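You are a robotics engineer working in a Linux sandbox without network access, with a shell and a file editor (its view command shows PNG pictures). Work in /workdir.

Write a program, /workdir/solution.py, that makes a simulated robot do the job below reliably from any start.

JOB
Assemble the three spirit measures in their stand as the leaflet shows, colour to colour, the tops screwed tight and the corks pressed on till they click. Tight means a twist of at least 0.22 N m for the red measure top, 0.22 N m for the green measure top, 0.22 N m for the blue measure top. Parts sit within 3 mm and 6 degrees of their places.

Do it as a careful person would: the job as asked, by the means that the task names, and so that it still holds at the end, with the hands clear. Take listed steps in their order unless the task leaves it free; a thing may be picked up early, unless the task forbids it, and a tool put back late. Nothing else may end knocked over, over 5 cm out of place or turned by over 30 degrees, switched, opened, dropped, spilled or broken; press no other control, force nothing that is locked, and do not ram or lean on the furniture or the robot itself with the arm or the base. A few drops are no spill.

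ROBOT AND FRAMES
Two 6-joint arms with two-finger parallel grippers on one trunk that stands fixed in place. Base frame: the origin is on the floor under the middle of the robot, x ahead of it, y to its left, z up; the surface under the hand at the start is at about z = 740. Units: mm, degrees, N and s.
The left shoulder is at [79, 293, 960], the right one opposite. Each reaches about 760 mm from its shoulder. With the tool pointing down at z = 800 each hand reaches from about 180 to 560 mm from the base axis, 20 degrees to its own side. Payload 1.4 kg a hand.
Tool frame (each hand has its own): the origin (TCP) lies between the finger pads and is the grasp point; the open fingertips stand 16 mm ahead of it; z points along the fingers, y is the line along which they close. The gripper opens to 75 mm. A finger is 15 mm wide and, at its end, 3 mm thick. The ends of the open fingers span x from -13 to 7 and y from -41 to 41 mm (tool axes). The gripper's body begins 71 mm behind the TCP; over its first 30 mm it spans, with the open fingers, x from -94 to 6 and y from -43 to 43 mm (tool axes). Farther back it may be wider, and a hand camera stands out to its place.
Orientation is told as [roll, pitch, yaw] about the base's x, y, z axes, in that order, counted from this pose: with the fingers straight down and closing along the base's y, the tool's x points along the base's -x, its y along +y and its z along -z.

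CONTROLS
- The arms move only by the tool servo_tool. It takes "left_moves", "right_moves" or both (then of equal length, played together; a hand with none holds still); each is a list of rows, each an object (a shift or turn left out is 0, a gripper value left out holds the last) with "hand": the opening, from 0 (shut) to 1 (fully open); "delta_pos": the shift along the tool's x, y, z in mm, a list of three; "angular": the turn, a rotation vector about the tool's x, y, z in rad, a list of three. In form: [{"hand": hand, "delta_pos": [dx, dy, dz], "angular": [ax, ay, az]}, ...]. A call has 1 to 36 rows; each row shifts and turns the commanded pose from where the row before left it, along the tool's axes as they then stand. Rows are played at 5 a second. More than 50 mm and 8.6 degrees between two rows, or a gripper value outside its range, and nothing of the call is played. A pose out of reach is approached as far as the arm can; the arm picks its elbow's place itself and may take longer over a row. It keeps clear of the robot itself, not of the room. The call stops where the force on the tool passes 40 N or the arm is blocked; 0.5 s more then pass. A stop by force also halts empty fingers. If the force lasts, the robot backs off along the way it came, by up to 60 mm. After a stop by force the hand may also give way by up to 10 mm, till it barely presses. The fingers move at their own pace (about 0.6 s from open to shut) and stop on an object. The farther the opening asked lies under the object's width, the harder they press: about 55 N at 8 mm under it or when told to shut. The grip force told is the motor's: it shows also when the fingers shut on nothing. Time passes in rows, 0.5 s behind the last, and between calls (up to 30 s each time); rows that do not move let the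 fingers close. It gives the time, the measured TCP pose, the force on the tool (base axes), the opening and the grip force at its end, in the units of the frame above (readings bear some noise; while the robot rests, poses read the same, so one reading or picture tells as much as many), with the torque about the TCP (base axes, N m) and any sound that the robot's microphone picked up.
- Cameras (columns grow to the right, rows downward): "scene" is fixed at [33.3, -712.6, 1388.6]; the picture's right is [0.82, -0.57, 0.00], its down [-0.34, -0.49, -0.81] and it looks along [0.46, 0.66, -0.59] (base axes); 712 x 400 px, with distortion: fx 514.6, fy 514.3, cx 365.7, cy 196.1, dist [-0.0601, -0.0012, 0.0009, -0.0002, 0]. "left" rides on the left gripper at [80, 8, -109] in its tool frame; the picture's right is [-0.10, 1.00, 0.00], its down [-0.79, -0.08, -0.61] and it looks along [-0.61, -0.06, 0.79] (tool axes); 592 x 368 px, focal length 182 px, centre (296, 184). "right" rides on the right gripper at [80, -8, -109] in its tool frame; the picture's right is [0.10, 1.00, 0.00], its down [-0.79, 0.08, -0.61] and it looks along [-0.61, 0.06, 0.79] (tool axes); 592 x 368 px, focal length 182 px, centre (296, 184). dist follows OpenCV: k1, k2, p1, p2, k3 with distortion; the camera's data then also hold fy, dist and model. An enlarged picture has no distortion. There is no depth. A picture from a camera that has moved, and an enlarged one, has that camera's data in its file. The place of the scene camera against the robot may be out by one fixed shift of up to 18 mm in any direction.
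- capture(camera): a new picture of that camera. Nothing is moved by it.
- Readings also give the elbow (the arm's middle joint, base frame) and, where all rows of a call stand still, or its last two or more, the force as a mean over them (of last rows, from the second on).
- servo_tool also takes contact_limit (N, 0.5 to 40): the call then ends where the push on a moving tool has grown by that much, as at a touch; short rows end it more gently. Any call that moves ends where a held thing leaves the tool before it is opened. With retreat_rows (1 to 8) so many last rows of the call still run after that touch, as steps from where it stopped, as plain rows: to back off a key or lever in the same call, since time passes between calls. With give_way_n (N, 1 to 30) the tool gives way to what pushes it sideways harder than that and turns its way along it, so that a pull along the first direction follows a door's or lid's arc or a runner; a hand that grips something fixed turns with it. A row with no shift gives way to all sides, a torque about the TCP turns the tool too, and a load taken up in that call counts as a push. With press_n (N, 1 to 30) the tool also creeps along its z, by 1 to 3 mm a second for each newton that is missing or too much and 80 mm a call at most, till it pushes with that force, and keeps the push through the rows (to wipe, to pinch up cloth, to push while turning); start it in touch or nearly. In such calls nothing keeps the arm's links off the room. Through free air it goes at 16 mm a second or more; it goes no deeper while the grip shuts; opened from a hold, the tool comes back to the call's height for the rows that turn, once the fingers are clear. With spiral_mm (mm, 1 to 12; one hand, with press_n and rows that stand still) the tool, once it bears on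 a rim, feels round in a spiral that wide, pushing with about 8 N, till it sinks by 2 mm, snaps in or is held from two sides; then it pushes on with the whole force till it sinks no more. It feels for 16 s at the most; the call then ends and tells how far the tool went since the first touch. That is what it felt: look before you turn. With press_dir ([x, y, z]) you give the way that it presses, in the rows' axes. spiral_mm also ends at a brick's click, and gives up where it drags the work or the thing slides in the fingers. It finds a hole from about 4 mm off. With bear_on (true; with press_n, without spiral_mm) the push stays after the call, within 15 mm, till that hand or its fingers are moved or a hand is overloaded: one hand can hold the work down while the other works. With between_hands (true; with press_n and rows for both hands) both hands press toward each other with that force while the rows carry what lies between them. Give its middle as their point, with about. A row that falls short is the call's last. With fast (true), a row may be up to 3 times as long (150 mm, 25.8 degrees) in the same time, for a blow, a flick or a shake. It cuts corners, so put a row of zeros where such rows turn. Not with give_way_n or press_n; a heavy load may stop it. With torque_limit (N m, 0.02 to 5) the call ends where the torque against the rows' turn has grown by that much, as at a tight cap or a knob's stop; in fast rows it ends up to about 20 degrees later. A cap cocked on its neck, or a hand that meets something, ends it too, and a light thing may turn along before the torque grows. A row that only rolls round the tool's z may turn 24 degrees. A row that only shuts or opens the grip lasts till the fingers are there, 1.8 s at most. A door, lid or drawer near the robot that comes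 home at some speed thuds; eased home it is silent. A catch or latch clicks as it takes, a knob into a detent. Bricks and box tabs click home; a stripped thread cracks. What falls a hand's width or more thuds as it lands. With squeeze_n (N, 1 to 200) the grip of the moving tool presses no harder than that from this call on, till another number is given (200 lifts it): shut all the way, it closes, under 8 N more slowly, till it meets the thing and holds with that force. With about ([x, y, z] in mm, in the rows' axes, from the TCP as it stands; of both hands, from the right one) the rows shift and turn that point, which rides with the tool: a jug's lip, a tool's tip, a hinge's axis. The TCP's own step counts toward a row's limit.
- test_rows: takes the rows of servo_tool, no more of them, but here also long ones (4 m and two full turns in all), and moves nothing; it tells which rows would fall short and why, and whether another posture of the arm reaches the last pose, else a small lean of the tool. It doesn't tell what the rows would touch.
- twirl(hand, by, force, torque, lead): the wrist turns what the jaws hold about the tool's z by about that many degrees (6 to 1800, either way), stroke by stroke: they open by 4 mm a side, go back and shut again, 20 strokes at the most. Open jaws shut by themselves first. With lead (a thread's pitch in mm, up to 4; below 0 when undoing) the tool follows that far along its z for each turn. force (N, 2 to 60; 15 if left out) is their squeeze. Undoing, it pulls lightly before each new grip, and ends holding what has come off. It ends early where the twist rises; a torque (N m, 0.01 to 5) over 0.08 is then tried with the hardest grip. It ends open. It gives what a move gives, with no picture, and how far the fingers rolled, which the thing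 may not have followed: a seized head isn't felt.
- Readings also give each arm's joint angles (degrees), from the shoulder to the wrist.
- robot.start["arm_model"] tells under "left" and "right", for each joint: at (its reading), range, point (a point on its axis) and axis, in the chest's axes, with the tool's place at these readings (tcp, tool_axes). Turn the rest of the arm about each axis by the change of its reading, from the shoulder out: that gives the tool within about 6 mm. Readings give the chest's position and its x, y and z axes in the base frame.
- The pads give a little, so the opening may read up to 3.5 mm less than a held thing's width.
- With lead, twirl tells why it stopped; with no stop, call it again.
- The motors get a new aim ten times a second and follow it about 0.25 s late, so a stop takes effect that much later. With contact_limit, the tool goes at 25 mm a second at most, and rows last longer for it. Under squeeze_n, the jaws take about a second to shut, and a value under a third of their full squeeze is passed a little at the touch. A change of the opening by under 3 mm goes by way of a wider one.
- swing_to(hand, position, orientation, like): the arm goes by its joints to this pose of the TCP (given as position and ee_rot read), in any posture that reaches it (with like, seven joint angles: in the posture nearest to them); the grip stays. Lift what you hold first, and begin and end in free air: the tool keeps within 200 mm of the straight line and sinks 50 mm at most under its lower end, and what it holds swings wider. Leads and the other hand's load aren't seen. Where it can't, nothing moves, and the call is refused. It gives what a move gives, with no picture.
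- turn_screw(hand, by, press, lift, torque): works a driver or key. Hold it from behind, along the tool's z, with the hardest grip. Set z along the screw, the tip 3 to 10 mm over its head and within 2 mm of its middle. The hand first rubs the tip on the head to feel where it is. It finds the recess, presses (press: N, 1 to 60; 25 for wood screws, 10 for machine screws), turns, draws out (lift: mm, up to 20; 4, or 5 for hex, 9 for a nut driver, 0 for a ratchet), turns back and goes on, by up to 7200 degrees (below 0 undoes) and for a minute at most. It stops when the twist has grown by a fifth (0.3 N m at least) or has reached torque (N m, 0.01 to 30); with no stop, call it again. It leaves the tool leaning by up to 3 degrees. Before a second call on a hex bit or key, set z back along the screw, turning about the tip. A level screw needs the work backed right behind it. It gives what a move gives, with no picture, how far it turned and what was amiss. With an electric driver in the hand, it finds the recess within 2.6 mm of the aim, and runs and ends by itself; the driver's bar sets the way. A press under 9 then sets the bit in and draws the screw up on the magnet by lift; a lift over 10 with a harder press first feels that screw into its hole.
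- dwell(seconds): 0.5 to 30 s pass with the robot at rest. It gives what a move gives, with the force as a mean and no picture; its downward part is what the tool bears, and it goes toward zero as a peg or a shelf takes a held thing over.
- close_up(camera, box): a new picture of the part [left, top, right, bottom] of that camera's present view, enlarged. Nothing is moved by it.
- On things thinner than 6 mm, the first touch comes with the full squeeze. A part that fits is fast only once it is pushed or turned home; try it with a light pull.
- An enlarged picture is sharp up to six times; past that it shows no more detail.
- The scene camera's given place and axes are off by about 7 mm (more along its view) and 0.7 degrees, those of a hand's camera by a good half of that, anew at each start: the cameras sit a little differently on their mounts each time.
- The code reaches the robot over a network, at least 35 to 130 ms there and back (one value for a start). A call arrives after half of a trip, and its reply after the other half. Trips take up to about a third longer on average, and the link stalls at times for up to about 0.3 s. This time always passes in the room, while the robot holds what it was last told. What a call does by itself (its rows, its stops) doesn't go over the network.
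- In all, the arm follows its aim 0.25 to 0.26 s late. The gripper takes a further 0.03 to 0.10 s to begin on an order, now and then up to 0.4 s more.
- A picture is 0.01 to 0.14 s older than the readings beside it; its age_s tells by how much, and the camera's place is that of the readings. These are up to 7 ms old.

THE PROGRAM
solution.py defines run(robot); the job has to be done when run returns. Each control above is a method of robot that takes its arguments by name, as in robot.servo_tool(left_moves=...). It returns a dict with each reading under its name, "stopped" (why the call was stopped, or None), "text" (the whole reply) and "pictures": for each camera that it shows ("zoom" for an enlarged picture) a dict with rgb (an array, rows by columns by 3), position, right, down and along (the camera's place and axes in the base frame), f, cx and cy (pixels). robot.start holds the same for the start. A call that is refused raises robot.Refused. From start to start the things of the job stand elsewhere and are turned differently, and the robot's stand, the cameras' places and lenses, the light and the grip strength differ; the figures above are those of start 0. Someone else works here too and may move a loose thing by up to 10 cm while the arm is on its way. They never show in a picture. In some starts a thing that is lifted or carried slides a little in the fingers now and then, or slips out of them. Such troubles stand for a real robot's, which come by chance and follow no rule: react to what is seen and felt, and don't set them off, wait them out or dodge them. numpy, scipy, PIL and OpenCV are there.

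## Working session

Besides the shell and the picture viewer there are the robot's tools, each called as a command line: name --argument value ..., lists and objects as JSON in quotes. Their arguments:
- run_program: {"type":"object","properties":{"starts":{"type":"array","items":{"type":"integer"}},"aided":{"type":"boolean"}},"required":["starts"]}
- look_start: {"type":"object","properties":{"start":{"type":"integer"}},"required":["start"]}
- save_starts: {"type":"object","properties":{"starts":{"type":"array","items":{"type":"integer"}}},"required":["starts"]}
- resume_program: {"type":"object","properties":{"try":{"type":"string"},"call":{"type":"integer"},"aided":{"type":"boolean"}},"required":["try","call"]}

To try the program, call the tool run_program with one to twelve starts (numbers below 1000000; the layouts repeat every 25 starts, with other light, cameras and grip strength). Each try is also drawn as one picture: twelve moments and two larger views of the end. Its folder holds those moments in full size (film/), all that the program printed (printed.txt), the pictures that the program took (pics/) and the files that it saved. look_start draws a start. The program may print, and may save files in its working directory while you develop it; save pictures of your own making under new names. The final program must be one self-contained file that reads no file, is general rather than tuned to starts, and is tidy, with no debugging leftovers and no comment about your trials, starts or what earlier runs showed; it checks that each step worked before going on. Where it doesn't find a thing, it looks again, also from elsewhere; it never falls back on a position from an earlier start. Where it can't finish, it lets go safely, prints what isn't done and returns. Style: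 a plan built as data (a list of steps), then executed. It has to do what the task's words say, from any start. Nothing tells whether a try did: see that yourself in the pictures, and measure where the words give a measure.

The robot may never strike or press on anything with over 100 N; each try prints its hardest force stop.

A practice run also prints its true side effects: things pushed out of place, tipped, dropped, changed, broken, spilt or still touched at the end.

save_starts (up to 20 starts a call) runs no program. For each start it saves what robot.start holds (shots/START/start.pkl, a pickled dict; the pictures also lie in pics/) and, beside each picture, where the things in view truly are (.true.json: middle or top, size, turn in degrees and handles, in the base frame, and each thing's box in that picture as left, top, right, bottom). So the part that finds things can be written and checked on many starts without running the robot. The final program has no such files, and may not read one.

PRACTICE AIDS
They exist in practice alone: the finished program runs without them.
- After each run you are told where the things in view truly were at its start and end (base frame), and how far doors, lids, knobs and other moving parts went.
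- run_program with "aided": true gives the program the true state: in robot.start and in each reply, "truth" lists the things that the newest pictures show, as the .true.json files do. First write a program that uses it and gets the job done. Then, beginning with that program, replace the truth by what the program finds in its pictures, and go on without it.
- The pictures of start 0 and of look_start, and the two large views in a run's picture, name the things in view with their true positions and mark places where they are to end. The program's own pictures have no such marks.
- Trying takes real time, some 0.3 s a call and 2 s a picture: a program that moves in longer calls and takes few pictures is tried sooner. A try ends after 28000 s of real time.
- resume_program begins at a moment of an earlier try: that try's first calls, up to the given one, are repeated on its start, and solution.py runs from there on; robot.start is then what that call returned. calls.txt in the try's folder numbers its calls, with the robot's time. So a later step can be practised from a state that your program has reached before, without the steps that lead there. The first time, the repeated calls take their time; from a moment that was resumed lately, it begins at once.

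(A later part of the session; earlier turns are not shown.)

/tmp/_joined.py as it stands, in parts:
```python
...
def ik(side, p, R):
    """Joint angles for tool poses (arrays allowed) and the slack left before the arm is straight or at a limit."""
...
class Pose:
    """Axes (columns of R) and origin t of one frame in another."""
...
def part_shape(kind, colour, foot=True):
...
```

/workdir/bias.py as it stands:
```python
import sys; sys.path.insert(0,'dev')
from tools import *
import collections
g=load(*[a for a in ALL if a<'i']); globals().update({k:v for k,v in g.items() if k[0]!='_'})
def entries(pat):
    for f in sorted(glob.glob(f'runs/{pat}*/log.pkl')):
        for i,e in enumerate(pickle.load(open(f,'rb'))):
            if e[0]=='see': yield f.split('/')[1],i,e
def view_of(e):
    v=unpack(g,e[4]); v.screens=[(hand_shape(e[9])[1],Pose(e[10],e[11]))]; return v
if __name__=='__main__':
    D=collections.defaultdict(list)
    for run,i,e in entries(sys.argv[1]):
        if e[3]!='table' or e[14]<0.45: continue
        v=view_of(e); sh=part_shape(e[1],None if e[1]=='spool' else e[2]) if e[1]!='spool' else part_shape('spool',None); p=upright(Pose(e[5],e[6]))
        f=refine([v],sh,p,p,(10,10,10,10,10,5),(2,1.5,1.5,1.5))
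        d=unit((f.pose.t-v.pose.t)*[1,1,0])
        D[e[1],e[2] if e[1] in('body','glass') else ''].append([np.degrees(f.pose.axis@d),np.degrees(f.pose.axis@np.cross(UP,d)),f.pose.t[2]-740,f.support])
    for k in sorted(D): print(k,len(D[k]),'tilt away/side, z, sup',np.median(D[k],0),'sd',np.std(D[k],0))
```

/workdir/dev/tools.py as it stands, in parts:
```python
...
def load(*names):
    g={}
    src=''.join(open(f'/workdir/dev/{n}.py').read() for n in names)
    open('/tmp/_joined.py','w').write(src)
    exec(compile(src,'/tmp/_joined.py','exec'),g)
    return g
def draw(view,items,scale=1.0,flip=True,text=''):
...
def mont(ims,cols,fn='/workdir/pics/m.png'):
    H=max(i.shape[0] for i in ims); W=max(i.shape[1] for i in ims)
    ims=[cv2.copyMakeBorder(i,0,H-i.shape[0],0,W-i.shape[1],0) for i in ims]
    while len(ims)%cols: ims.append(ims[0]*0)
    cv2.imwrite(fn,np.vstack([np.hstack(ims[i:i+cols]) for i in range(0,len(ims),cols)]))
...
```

```bash
cd /workdir; for s in 0 8 7 10; do echo == $s; awk '/^FIT/{p=($0~/glass/)} /^CHECK|^PICK/{p=0} p&&/FIT|  at|DIP|align|SITS|TROUB/' runs/019_start$s/out.txt | awk '/align/{a=$0;next} {if(a)printf "%s |",substr(a,1,34); a=""; print}' | sed 's/ F \[.*//' | cut -c1-110 | paste -sd' ' | sed 's/FIT/\nFIT/g; s/  */ /g; s/DIP glass//g' ; done
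```

```text
== 0

FIT red glass 794.4 align [-0.27 0.07] gap 4.3 [ 0. | at [ 0.09 -0.42 4.46] tilt 0.8  bias 0.0 over -0.5 MISS align [-0.78 -0.14] gap 1.9 [ 0. | at [ 0.13 -0.37 4.13] tilt 0.9  bias -0.7 over -0.9 MISS align [0.5 0.31] gap 1.2 [ 0.42 | at [ 0.08 -0.23 4.04] tilt 0.9 at [-0.01 0.23 4.06] tilt 1.1  bias 0.7 over -0.9 MISS align [0.23 0.12] gap 3.4 [ 0.38 | at [-0.04 0.7 3.99] tilt 1.6 at [-0.02 0.84 3.82] tilt 1.6  bias 0.0 over -1.2 MISS align [-0.43 -0.25] gap 3.9 [ 0. | at [-0.18 0.29 0.83] tilt 2.1  bias -1.4 over -4.2 IN at [-0.19 0.29 0.84] tilt 2.0 SITS red glass [-0.02 -0.24 0.2 ] tilt 0.4 
FIT green glass 888.5 align [ 0.89 -0.16] gap 2.8 [-0. | at [ 0.4 -1.51 2.3 ] tilt 1.1  bias 0.0 over -2.7 IN at [ 0.47 -1. 1.88] tilt 0.1 at [ 0.36 -0.94 1.84] tilt 0.0 at [ 0.36 -0.97 1.9 ] tilt 0.0 at [ 0.32 -0.89 1.84] tilt 0.0 TROUBLE the green glass does not go all the way down 916.5 
FIT green glass 922.3 align [0.27 0.15] gap 2.6 [-0.08 | at [-0.3 -0.38 4.41] tilt 0.4  bias 0.0 over -0.6 MISS align [-0.05 -0.08] gap 2.8 [-0. | at [ 0.42 0.57 -0.58] tilt 1.2  bias -0.7 over -5.6 IN at [ 0.42 0.58 -0.61] tilt 1.3 SITS green glass [ 0.33 0.65 -0.91] tilt 1.0 
FIT blue glass 978.1 align [-0.64 -0.03] gap 3.7 [-0. | at [-0.14 2.01 6.37] tilt 1.2  bias 0.0 over 1.4 MISS align [-0.55 -0.09] gap 4.3 [ 0. | at [-0.06 0.66 5.42] tilt 1.3  bias -0.7 over 0.4 MISS align [-0.62 -0. ] gap 2.1 [ 0. | at [-0.26 2.59 6.49] tilt 0.9  bias 0.7 over 1.5 MISS align [-0.02 0.13] gap 5.1 [ 0. | at [0.07 0.06 4.85] tilt 2.0  bias 0.0 over -0.2 MISS align [-0.44 -0.11] gap 4.8 [-0. | at [-0.43 1.79 -1.79] tilt 2.1  bias -1.4 over -6.8 IN at [-0.43 1.84 -1.87] tilt 2.2 SITS blue glass [-0.57 1.36 -1.95] tilt 1.3
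== 8

FIT red glass 517.3 align [-0.24 0.11] gap 3.2 [ 0. | at [ 0. -0.27 3.86] tilt 1.1 at [-0.21 -1.05 2.61] tilt 1.4  bias 0.0 over -2.4 IN at [0.23 0.71 1.51] tilt 0.3 at [-0.01 -0.44 0.06] tilt 0.4 SITS red glass [0.06 0.36 0.21] tilt 0.2 
FIT green glass 598.2 align [-0.41 0.27] gap 4.0 [ 0. | at [0.41 0.62 4.62] tilt 0.9  bias 0.0 over -0.4 MISS align [-0.5 0.12] gap 4.0 [ 0. | at [-0.19 -0.16 3.67] tilt 1.0 at [-0.2 -0.2 3.54] tilt 1.1  bias -0.7 over -1.5 MISS align [-0.15 0.61] gap 4.1 [ 0. | at [0.97 0.98 5.24] tilt 0.7  bias 0.7 over 0.2 MISS align [-0.7 0.22] gap 3.7 [ 0. | at [0.53 1.16 5.09] tilt 0.8  bias 0.0 over 0.1 MISS align [-0.79 0.26] gap 3.5 [ 0. | at [-0.95 -1.59 2.68] tilt 1.7  bias -1.4 over -2.3 IN at [-0.91 -1.52 2.39] tilt 1.6 at [-0.16 -0.58 1.31] tilt 0.1 at [-0.15 -0.49 1.18] tilt 0.2 SITS green glass [-0.31 -0.8 1.36] tilt 0.3 
FIT blue glass 757.1 align [-0.37 -0.74] gap 4.9 [0. | at [-0.63 0.37 4.43] tilt 0.4  bias 0.0 over -0.6 MISS align [-0.4 -0.61] gap 1.2 [ 0. | at [-0.23 -0.14 4.22] tilt 0.6  bias -0.7 over -0.8 MISS align [-0.14 -0.3 ] gap 3.4 [0.2 | at [-0.49 0.52 4.61] tilt 0.4  bias 0.7 over -0.4 MISS align [-0.18 -0.29] gap 2.4 [0.2 | at [-0.04 -0.19 4.03] tilt 0.7 at [-0.43 0.69 2.5 ] tilt 1.1  bias 0.0 over -2.5 IN at [ 0.08 -0.83 1.3 ] tilt 0.3 SITS blue glass [ 0.21 -0.8 1.12] tilt 0.3
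== 7

FIT red glass 758.7 align [-0.6 -0.46] gap 2.1 [ 0. | at [-0.35 0.51 2.57] tilt 0.4  bias 0.0 over -2.4 IN at [-0.27 0.5 0.11] tilt 0.4 SITS red glass [-0.28 0.29 0.21] tilt 0.4 
FIT green glass 807.6 align [0.04 0.3 ] gap 2.8 [-0.08 | at [ 0.19 -0.41 4.13] tilt 1.0  bias 0.0 over -0.9 MISS align [-0.09 -0.01] gap 2.0 [-0. | at [ 0.47 -1.45 2.01] tilt 1.0  bias -0.7 over -3.0 IN at [ 0.43 -1.35 1.92] tilt 0.9 at [-0.02 -1.01 1.68] tilt 0.3 at [-0.01 -0.98 1.58] tilt 0.2 at [-0.01 -0.93 1.55] tilt 0.1 TROUBLE the green glass does not go all the way down 845.1 
FIT green glass 851.0 align [ 0.25 -0.68] gap 3.4 [ 0. | at [-0.14 -1.34 1.83] tilt 1.0  bias 0.0 over -3.2 IN at [-0.44 -0.98 1.57] tilt 0.1 at [-0.42 -1. 1.62] tilt 0.0 at [-0.42 -0.97 1.6 ] tilt 0.0 at [-0.43 -0.94 1.58] tilt 0.0 TROUBLE the green glass does not go all the way down 885.2 
FIT green glass 891.2 align [-0.1 0.1] gap 3.8 [ 0.56 | at [-0.1 -0.19 -0.38] tilt 0.4  bias 0.0 over -5.4 IN at [-0.07 -0.17 -0.32] tilt 0.5 SITS green glass [-0.53 0.38 -0.95] tilt 0.7 
FIT blue glass 983.6 align [-0.24 0.72] gap 4.3 [-0. | at [ 0.54 -0.95 2.53] tilt 1.3  bias 0.0 over -2.5 IN at [ 0.03 0.76 -0.62] tilt 0.9 SITS blue glass [-0.11 0.58 -0.51] tilt 0.8
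== 10

FIT red glass 686.0 align [-0.23 0.41] gap 4.4 [0.3 | at [-0.02 -0.49 0.48] tilt 0.7  bias 0.0 over -4.5 IN at [-0.01 -0.52 0.41] tilt 0.5 SITS red glass [ 0.24 -0.09 0.04] tilt 0.4 
FIT green glass 760.4 align [ 0.04 -0.54] gap 2.4 [ 0. | at [-0.73 0.37 5.16] tilt 0.4  bias 0.0 over 0.2 MISS align [0.43 0.02] gap 3.9 [ 0.08 | at [-0.06 -0.1 0.14] tilt 1.3  bias -0.7 over -4.9 IN at [ 0.28 -1.22 1.92] tilt 0.2 at [ 0.29 -1.14 1.78] tilt 0.1 at [ 0.31 -1.13 1.78] tilt 0.0 at [ 0.33 -1.07 1.73] tilt 0.1 TROUBLE the green glass does not go all the way down 820.7 
FIT green glass 826.7 align [-0.38 0.5 ] gap 3.1 [-0. | at [ 0.39 -0.22 -0. ] tilt 0.5  bias 0.0 over -5.0 IN at [ 0.43 -0.22 0.02] tilt 0.6 SITS green glass [ 0.32 0.29 -0.27] tilt 0.4 
FIT blue glass 920.7 align [-0.46 -0.19] gap 2.6 [-0. | at [-0.03 -0.24 -0.13] tilt 0.8  bias 0.0 over -5.1 IN at [-0.06 -0.18 -0.19] tilt 0.7 SITS blue glass [ 0.03 -0.03 -0.02] tilt 0.5
```

```bash
cd /workdir; for s in 16 19 3 4; do grep -B4 "TROUBLE the .* glass does not sit" runs/019_start$s/out.txt | cut -c1-120; done; grep -B3 "glass is not seen where" runs/019_start{10,8}/out.txt | cut -c1-150; grep -B7 -A6 "fingers missed" runs/019_start{0,19}/out.txt | cut -c20-170
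```

```text
  at [0.28 0.21 0.32] tilt 0.4 F [4.9, 1.0, -1.1]
   see blue glass sup 0.64 463 [-0.21 -0.12 -0.72] [-0.37  0.32  0.  ]
   see blue body sup 0.44 193 [-0.69 -0.03 -3.37] [-0.17  0.31 -0.72]
  SITS blue glass [ 0.31 -0.73  1.69] tilt 0.2
TROUBLE the blue glass does not sit in its place 1808.0
  at [ 0.14  1.1  -1.43] tilt 0.9 F [-4.6, 0.0, 0.9]
   see blue glass sup 0.74 478 [-0.76  0.33 -0.08] [ 0.   -0.93  0.  ]
   see blue body sup 0.48 200 [ 1.72  0.27 -3.49] [0.22 0.66 0.47]
  SITS blue glass [ 0.43 -1.48  2.44] tilt 0.6
TROUBLE the blue glass does not sit in its place 904.4
  at [-0.27 -0.54  0.19] tilt 0.6 F [-2.0, -0.3, 2.3]
   see blue glass sup 0.70 453 [ 0.21 -0.01 -0.19] [ 1.   -0.48 -0.01]
   see blue body sup 0.50 202 [ 0.96  0.34 -4.1 ] [ 0.36  0.61 -0.75]
  SITS blue glass [ 0.23 -1.88  2.41] tilt 0.3
TROUBLE the blue glass does not sit in its place 882.4
  at [-0.05  0.8  -0.36] tilt 0.6 F [1.2, 1.2, 6.3]
   see green glass sup 0.68 529 [-0.69 -0.12 -0.08] [-0.08 -0.23  0.  ]
   see green body sup 0.42 195 [ 2.09  0.4  -3.  ] [-0.06  0.23 -1.66]
  SITS green glass [ 0.46 -1.22  1.99] tilt 0.1
TROUBLE the green glass does not sit in its place 692.4
runs/019_start10/out.txt-CHECKPOINT 489 fit ('glass', 'green') trims 100
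runs/019_start10/out.txt-PICK green glass right merit 15.4 [441.41 -35.77 738.27] lean 28  668.0
runs/019_start10/out.txt-   see green glass sup 0.06 512 [-5.85  7.01 -0.05] [ 0.01  0.   -0.  ]
runs/019_start10/out.txt:TROUBLE the green glass is not seen where it was 730.2
--
runs/019_start8/out.txt-CHECKPOINT 538 fit ('glass', 'blue') trims 144
runs/019_start8/out.txt-PICK blue glass right merit 14.5 [317.71 136.   741.19] lean 34  160.1
runs/019_start8/out.txt-   see blue glass sup 0.07 461 [1.04 4.12 2.95] [-0.05  0.36 -0.03]
runs/019_start8/out.txt:TROUBLE the blue glass is not seen where it was 713.0
.txt-   see red cork sup 0.69 416 [ 0.19 -0.28  0.05] [-0.05  0.09  0.03]
.txt-  off [ 1.83 -0.72 -8.61]
.txt-   see red cork sup 0.69 431 [-0.25 -0.72 -0.59] [-0.09  0.08  0.04]
.txt-  off [-2.51 -1.5  -2.91]
.txt-   see red cork sup 0.67 441 [0.28 0.28 0.75] [ 0.02 -0.02 -0.01]
.txt-  off [-2.33 -0.51 -0.29]
.txt-  gripped 29.0 26.7 [3.67 0.51 6.35]
.txt:TROUBLE the fingers missed the red cork 2090.8
.txt-CHECKPOINT 1472 fit ('cork', 'red') trims 273
.txt-PICK red cork right merit 6.4 [ 666.07 -202.29  737.32] lean 46  2097.2
.txt-   see red cork sup 0.74 376 [0.15 1.39 0.43] [ 0.12 -0.09 -0.05]
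.txt-  off [  3.04   2.49 -34.5 ]
.txt-   see red cork sup 0.62 435 [-0.28  0.6  -0.62] [-0.07  0.02  0.02]
.txt-  off [ 1.66 -1.26 -7.99]

t.txt-   see spool for the blue measure sup 0.79 302 [ 3.06  0.16 -2.57] [-0.16  0.28 -0.01]
t.txt-  off [  1.7    0.04 -47.98]
t.txt-   see spool for the blue measure sup 0.78 341 [ 0.34 -0.3  -0.5 ] [-0.02  0.21 -0.03]
t.txt-  off [ -0.3    0.04 -11.32]
t.txt-   see spool for the blue measure sup 0.69 342 [-0.2  -0.35  0.13] [-0.   -0.07  0.01]
t.txt-  off [ 0.5  -0.11  0.86]
t.txt-  gripped 0.0 30.4 [ 1.43 -1.55  4.28]
t.txt:TROUBLE the fingers missed the spool for the blue measure 175.7
t.txt-CHECKPOINT 97 make_room () trims 0
t.txt-PICK spool for the blue measure right merit 7.4 [ 658.01 -225.69  735.95] lean 38 staging 181.6
t.txt-   see spool for the blue measure sup 0.05 282 [5.23 3.63 3.23] [ 0.12 -0.05 -0.03]
t.txt-TROUBLE the spool for the blue measure is not seen where it was 190.3
t.txt-CHECKPOINT 103 make_room () trims 0
t.txt-  scan spool for the blue measure [ 696.04 -245.45  738.97] sup 0.81 106 None -0
```

```bash
cd /workdir; cat > sv2.py <<'E'
import sys
from bias import *
# sv2.py run t0 t1 kinds cols scale [step]
run,t0,t1,kinds,cols,sc=sys.argv[1],float(sys.argv[2]),float(sys.argv[3]),sys.argv[4].split(','),int(sys.argv[5]),float(sys.argv[6])
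E=[(i,e) for r,i,e in entries(run+'/../'+run) if t0<=e[15]<=t1 and e[1] in kinds] if 0 else [(i,e) for i,e in enumerate(pickle.load(open(f'runs/{run}/log.pkl','rb'))) if e[0]=='see' and t0<=e[15]<=t1 and e[1] in kinds]
if len(sys.argv)>7: E=[E[k] for k in eval('np.r_['+sys.argv[7]+']')]
ims=[draw(view_of(e),[(part_shape(e[1],None if e[1]=='spool' else e[2]),Pose(e[5],e[6]))],sc,text=f'{i} t{e[15]:.0f} {e[3]} {e[14]:.2f}') for i,e in E]
print(len(ims)); mont(ims,cols)
E
python3 sv2.py 019_start0 380 389 body 2 1.2 -2,-1; cp pics/m.png pics/a.png;  python3 sv2.py 019_start0 900 916 body 2 1.2 0,-1; cp pics/m.png pics/b.png; python3 sv2.py 019_start14 690 734 top 2 1.2 1,-2; python3 -c "
import cv2,numpy as np
cv2.imwrite('pics/m.png',np.vstack([cv2.imread('pics/'+f) for f in ('a.png','b.png','m.png')]))"
```

```text
2
2Traceback (most recent call last):
  File "/workdir/sv2.py", line 6, in <module>
    if len(sys.argv)>7: E=[E[k] for k in eval('np.r_['+sys.argv[7]+']')]
                           ~^^^
IndexError: list index out of range
```

View /workdir/pics/m.png

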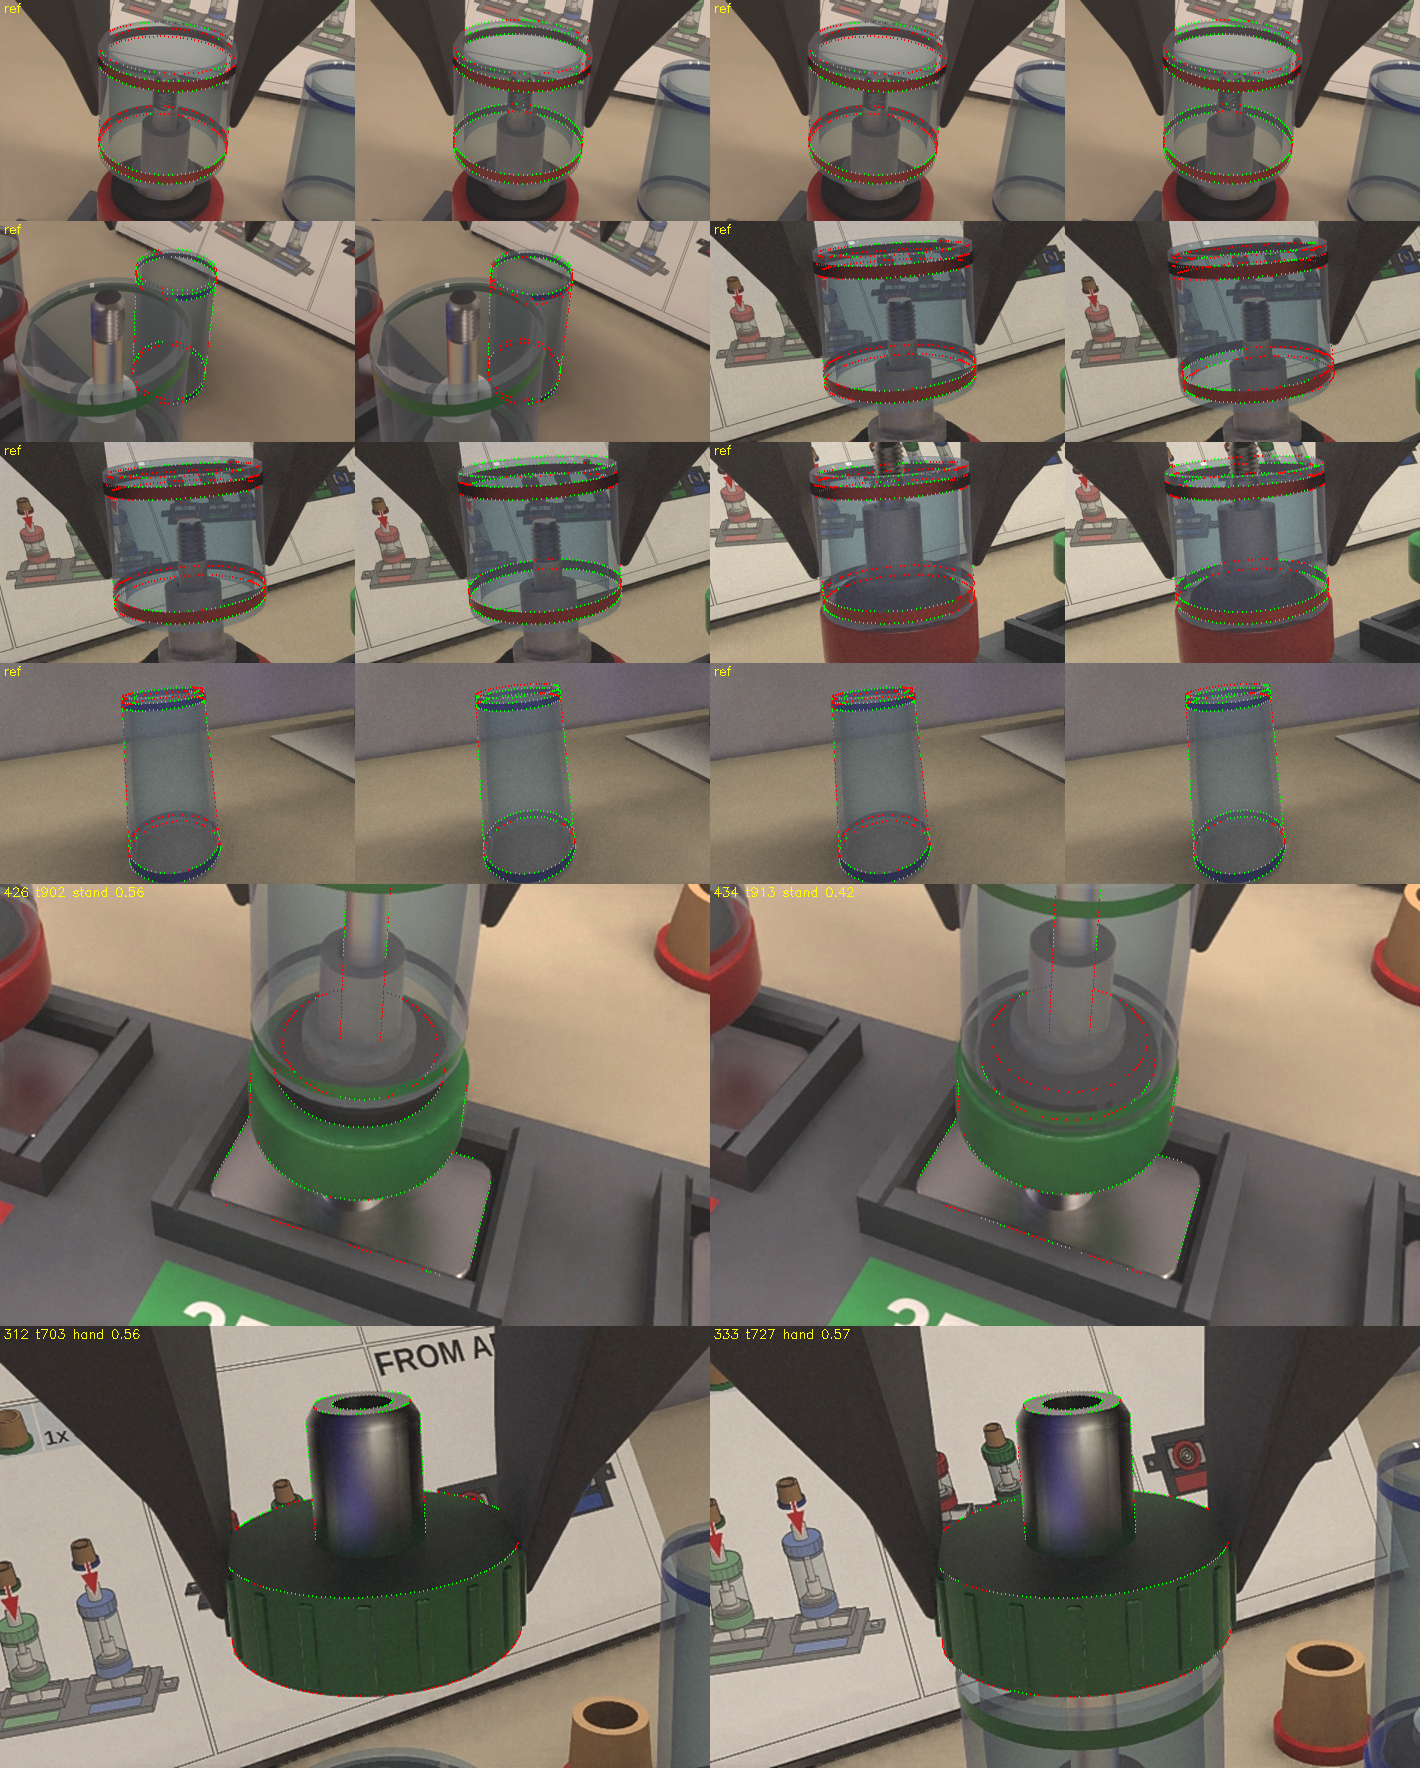

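```bash
cd /workdir; python3 - <<'E'
import pickle,numpy as np
from bias import *
L=pickle.load(open('runs/019_start14/log.pkl','rb'))
for i in range(312,332):
    e=L[i]
    if e[0]=='see': print(i,'see',e[1],e[6],'tool',e[11],np.degrees(e[13]),'slack %.0f'%ik('left',e[11],e[10])[1])
    elif e[0]=='lag': print(i,'lag',np.degrees(e[3]-e[2]),e[4],'err',np.degrees(e[6]),'band',np.degrees(e[7][:,0]),e[7][:,1])
    elif e[0]=='step': print(i,'step',np.degrees(e[2]),'got',np.degrees(e[3]),'lag',np.degrees(e[4]))
E
grep -n "SLID green body" runs/019_start0/out.txt; python3 sv2.py 019_start0 375 392 body 2 1.0
```

```text
312 see top [545.81  -4.56 867.95] tool [542.46  -2.63 888.33] [-31.31  49.9  -32.49 -50.61  -1.91   1.94] slack 38
313 see glass [546.61  -4.56 784.53] tool [542.46  -2.63 888.33] [-31.31  49.9  -32.49 -50.61  -1.91   1.94] slack 38
314 lag [ 0.46  1.28  1.34 -1.23  1.02 -0.05] [ 0.  1.  1. -1.  0.  0.] err [-0.05  0.    0.04 -0.23 -0.03  0.01] band [ 0.09 -0.6   0.42 -0.61  0.16 -0.08] [0.71 1.   0.87 0.94 1.06 1.02]
315 step [0.   0.3  0.   0.   0.   0.45] got [ 0.    0.76 -0.04  0.    0.    0.28] lag [ 0.14  0.82  0.49 -0.55  0.21  0.9 ]
316 step [ 0.   -0.65  0.    0.28  0.    0.2 ] got [ 0.   -0.11  0.04  0.05  0.    0.4 ] lag [ 0.02 -3.13  0.32  0.54  0.11  0.62]
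317 step [ 0.   -0.43  0.    0.    0.   -0.25] got [ 0.   -0.38  0.    0.    0.   -0.15] lag [ 0.09 -2.91  0.42 -0.44  0.25 -0.99]
318 see top [547.28  -4.99 842.53] tool [543.99  -3.14 862.88] [-31.24  51.17 -28.96 -55.47  -1.63   2.47] slack 44
319 see glass [546.87  -4.64 789.97] tool [543.99  -3.14 862.88] [-31.24  51.17 -28.96 -55.47  -1.63   2.47] slack 44
320 lag [-0.19 -3.22 -0.58  0.3  -0.3  -0.75] [ 0.  0. -1.  1.  0.  0.] err [-0.04  0.34  0.02  0.09 -0.37 -0.2 ] band [ 0.09 -0.92  0.4  -0.46  0.16 -0.11] [0.71 1.04 0.87 0.94 1.06 1.04]
321 step [ 0.    0.   -0.49  0.3   0.   -0.7 ] got [ 0.    0.   -0.49  0.62  0.   -0.62] lag [ 0.04 -1.   -0.57  0.04  0.12 -1.02]
322 step [ 0.    0.    0.   -0.32  0.    0.  ] got [ 0.    0.    0.01 -0.03  0.    0.  ] lag [ 0.05 -0.95  0.35 -1.68  0.11 -0.16]
323 step [ 0.   0.   0.  -0.3  0.   0. ] got [ 0.    0.    0.   -0.01  0.    0.  ] lag [ 0.07 -0.96  0.36 -1.78  0.12 -0.17]
324 step [ 0.    0.    0.   -0.28  0.    0.  ] got [0. 0. 0. 0. 0. 0.] lag [ 0.15 -1.    0.41 -1.92  0.18 -0.08]
325 step [ 0.    0.    0.   -0.28  0.    0.  ] got [ 0.    0.    0.03  0.    0.   -0.01] lag [ 0.09 -0.93  0.32 -1.96  0.09 -0.06]
326 step [ 0.    0.    0.   -0.31  0.    0.  ] got [0. 0. 0. 0. 0. 0.] lag [ 0.07 -0.95  0.4  -2.08  0.1  -0.07]
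327 step [ 0.    0.    0.   -0.31  0.    0.  ] got [0. 0. 0. 0. 0. 0.] lag [ 0.03 -0.94  0.43 -2.14  0.1  -0.17]
328 step [ 0.    0.    0.   -0.31  0.    0.  ] got [ 0.    0.    0.   -0.07  0.01  0.  ] lag [ 0.   -0.94  0.42 -2.13  0.02 -0.07]
329 step [ 0.    0.    0.   -0.28  0.    0.  ] got [ 0.    0.    0.   -0.01  0.01  0.  ] lag [ 0.02 -0.94  0.43 -2.21  0.02 -0.07]
330 step [ 0.    0.    0.   -0.28  0.    0.  ] got [ 0.    0.   -0.   -0.01  0.    0.  ] lag [ 0.01 -0.94  0.44 -2.27  0.03 -0.07]
331 step [ 0.    0.    0.   -0.28  0.    0.  ] got [ 0.    0.    0.   -0.73  0.    0.  ] lag [-0.01 -0.91  0.41 -1.61  0.15 -0.18]
151:  SLID green body [-2.51 -1.54  0.81] [ 0.06  0.65 -0.36] 388.7
189:  SLID green body [ 2.54  1.61 -0.87] [-0.12 -0.49  0.51] 447.5
194:  SLID green body [-2.56 -1.65  0.85] [ 0.05  0.57 -0.41] 451.4
1
```

View /workdir/pics/m.png

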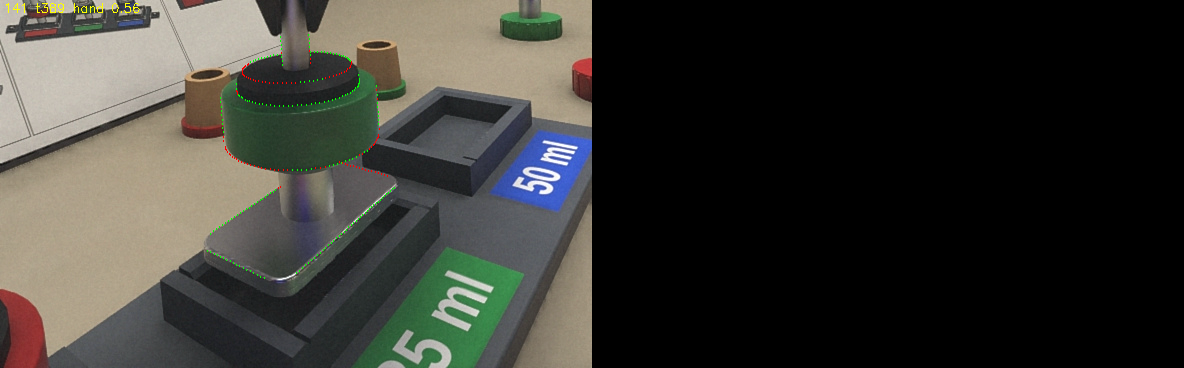

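```bash
cd /workdir; python3 - <<'E'
from bias import *
L=pickle.load(open('runs/019_start0/log.pkl','rb'))
E=[(i,e) for i,e in enumerate(L) if e[0]=='see' and e[1]=='body' and e[2]=='green' and e[3]=='hand']
print([(i,round(e[15]),round(float(np.linalg.norm(e[6]-e[4]['t'])),1),round(e[14],2)) for i,e in E])
ims=[]
for i,e in E:
    if round(e[15]) in (447,448,451):
        v=view_of(e); im=draw(v,[(part_shape('body','green'),Pose(e[5],e[6]))],2.4,text=str(i)); ims.append(im[60:780,430:1130])
mont(ims,2)
E
```

```text
[(83, 276, 171.0, 0.63), (85, 284, 169.9, 0.56), (90, 291, 168.6, 0.56), (93, 295, 168.6, 0.57), (94, 299, 168.6, 0.56), (95, 302, 168.6, 0.55), (99, 308, 168.7, 0.58), (100, 311, 168.5, 0.54), (101, 315, 168.6, 0.57), (107, 322, 168.6, 0.57), (108, 326, 168.6, 0.57), (109, 330, 168.5, 0.57), (116, 338, 168.6, 0.57), (117, 342, 170.7, 0.55), (118, 346, 170.3, 0.55), (119, 349, 170.0, 0.55), (120, 353, 169.6, 0.54), (121, 357, 169.1, 0.54), (124, 366, 168.4, 0.55), (128, 372, 170.8, 0.56), (141, 389, 167.9, 0.56), (146, 395, 167.7, 0.56), (147, 399, 169.8, 0.57), (148, 402, 169.4, 0.56), (149, 406, 167.6, 0.56), (150, 410, 167.8, 0.55), (151, 414, 167.8, 0.55), (154, 424, 168.3, 0.6), (159, 431, 167.5, 0.57), (165, 438, 167.5, 0.55), (169, 444, 167.6, 0.57), (170, 448, 170.6, 0.54), (171, 451, 167.6, 0.57), (182, 465, 167.6, 0.56), (183, 469, 168.7, 0.53), (184, 472, 170.5, 0.55), (185, 476, 170.6, 0.56), (186, 480, 169.1, 0.61)]
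```

View /workdir/pics/m.png

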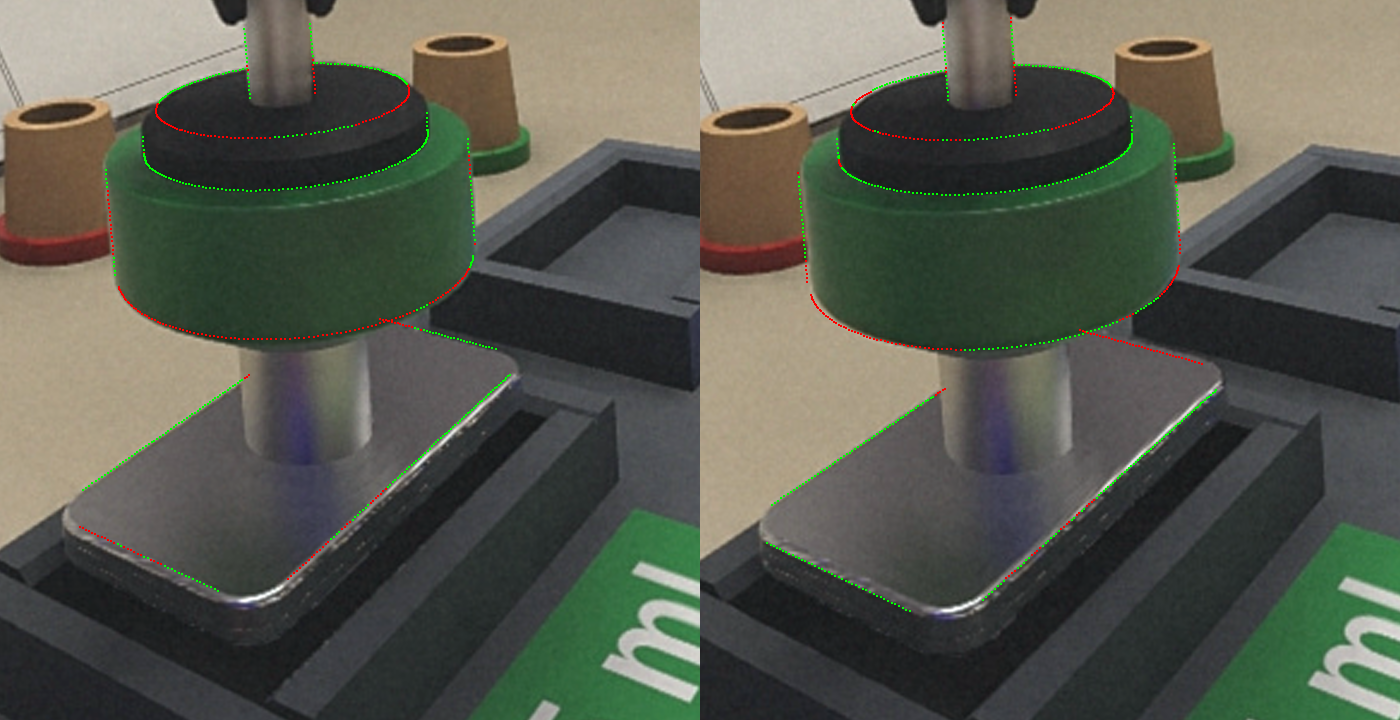

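```bash
cd /workdir; ls runs/019_start16/film; awk '$2>283 && $2<330' runs/019_start16/calls.txt | head -20 | paste -sd' '; python3 - <<'E'
import cv2,numpy as np,glob
fs=[f for f in sorted(glob.glob('runs/019_start16/pics/*.png')) if 163<=int(f.split('/')[-1].split('_')[0])<=200][:12]
ims=[cv2.resize(cv2.imread(f),(370,230))[::-1,::-1].copy() for f in fs]
for im,f in zip(ims,fs): cv2.putText(im,f.split('/')[-1],(5,15),0,0.5,(0,255,255),1)
while len(ims)%4: ims.append(ims[0]*0)
cv2.imwrite('pics/m.png',np.vstack([np.hstack(ims[i:i+4]) for i in range(0,len(ims),4)]))
E
```

```text
00_0s.png
01_66s.png
02_150s.png
03_244s.png
04_379s.png
05_731s.png
06_903s.png
07_1241s.png
08_1529s.png
09_1882s.png
10_2566s.png
11_2713s.png
161 284.4 s servo_tool 162 284.5 s close_up 163 287.8 s servo_tool 164 288.9 s servo_tool 165 290.1 s servo_tool 166 291.7 s servo_tool 167 294.9 s servo_tool 168 295.7 s swing_to 169 295.8 s close_up 170 299.3 s servo_tool 171 299.4 s close_up 172 303.4 s servo_tool 173 303.5 s close_up 174 306.8 s servo_tool 175 306.9 s close_up 176 310.3 s servo_tool 177 310.4 s close_up 178 313.5 s servo_tool 179 313.5 s close_up 180 316.4 s servo_tool
```

View /workdir/pics/m.png

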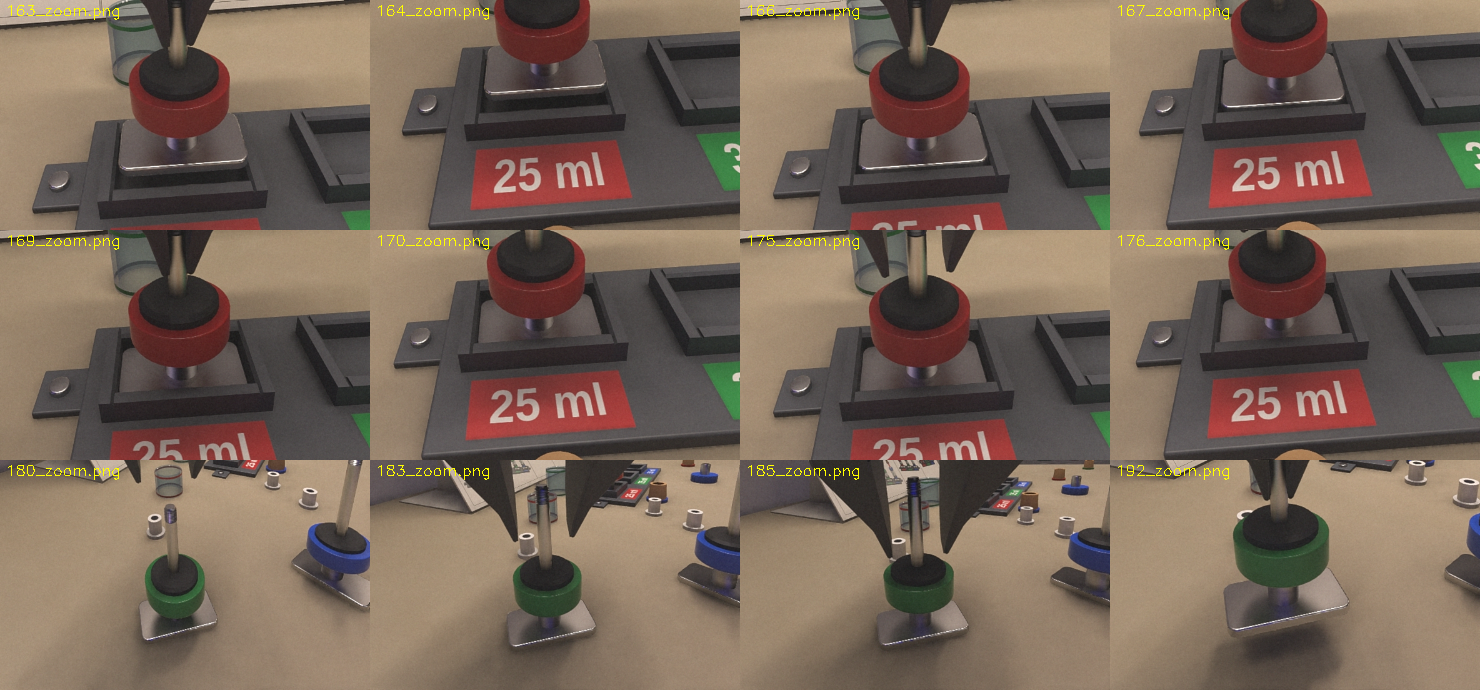

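```bash
cd /workdir; python3 - <<'E'
import cv2,numpy as np,glob
fs=[f for f in sorted(glob.glob('runs/019_start16/pics/*.png')) if 195<=int(f.split('/')[-1].split('_')[0])<=240][:6]
ims=[cv2.resize(cv2.imread(f),(400,248))[::-1,::-1].copy() for f in fs]
for im,f in zip(ims,fs): cv2.putText(im,f.split('/')[-1],(5,15),0,0.5,(0,255,255),1)
ims+=[cv2.resize(cv2.imread('runs/019_start16/film/'+f),(400,248)) for f in ('03_244s.png','04_379s.png','11_2713s.png')]
cv2.imwrite('pics/m.png',np.vstack([np.hstack(ims[i:i+3]) for i in range(0,len(ims),3)]))
E
```

```text
(no output)
```

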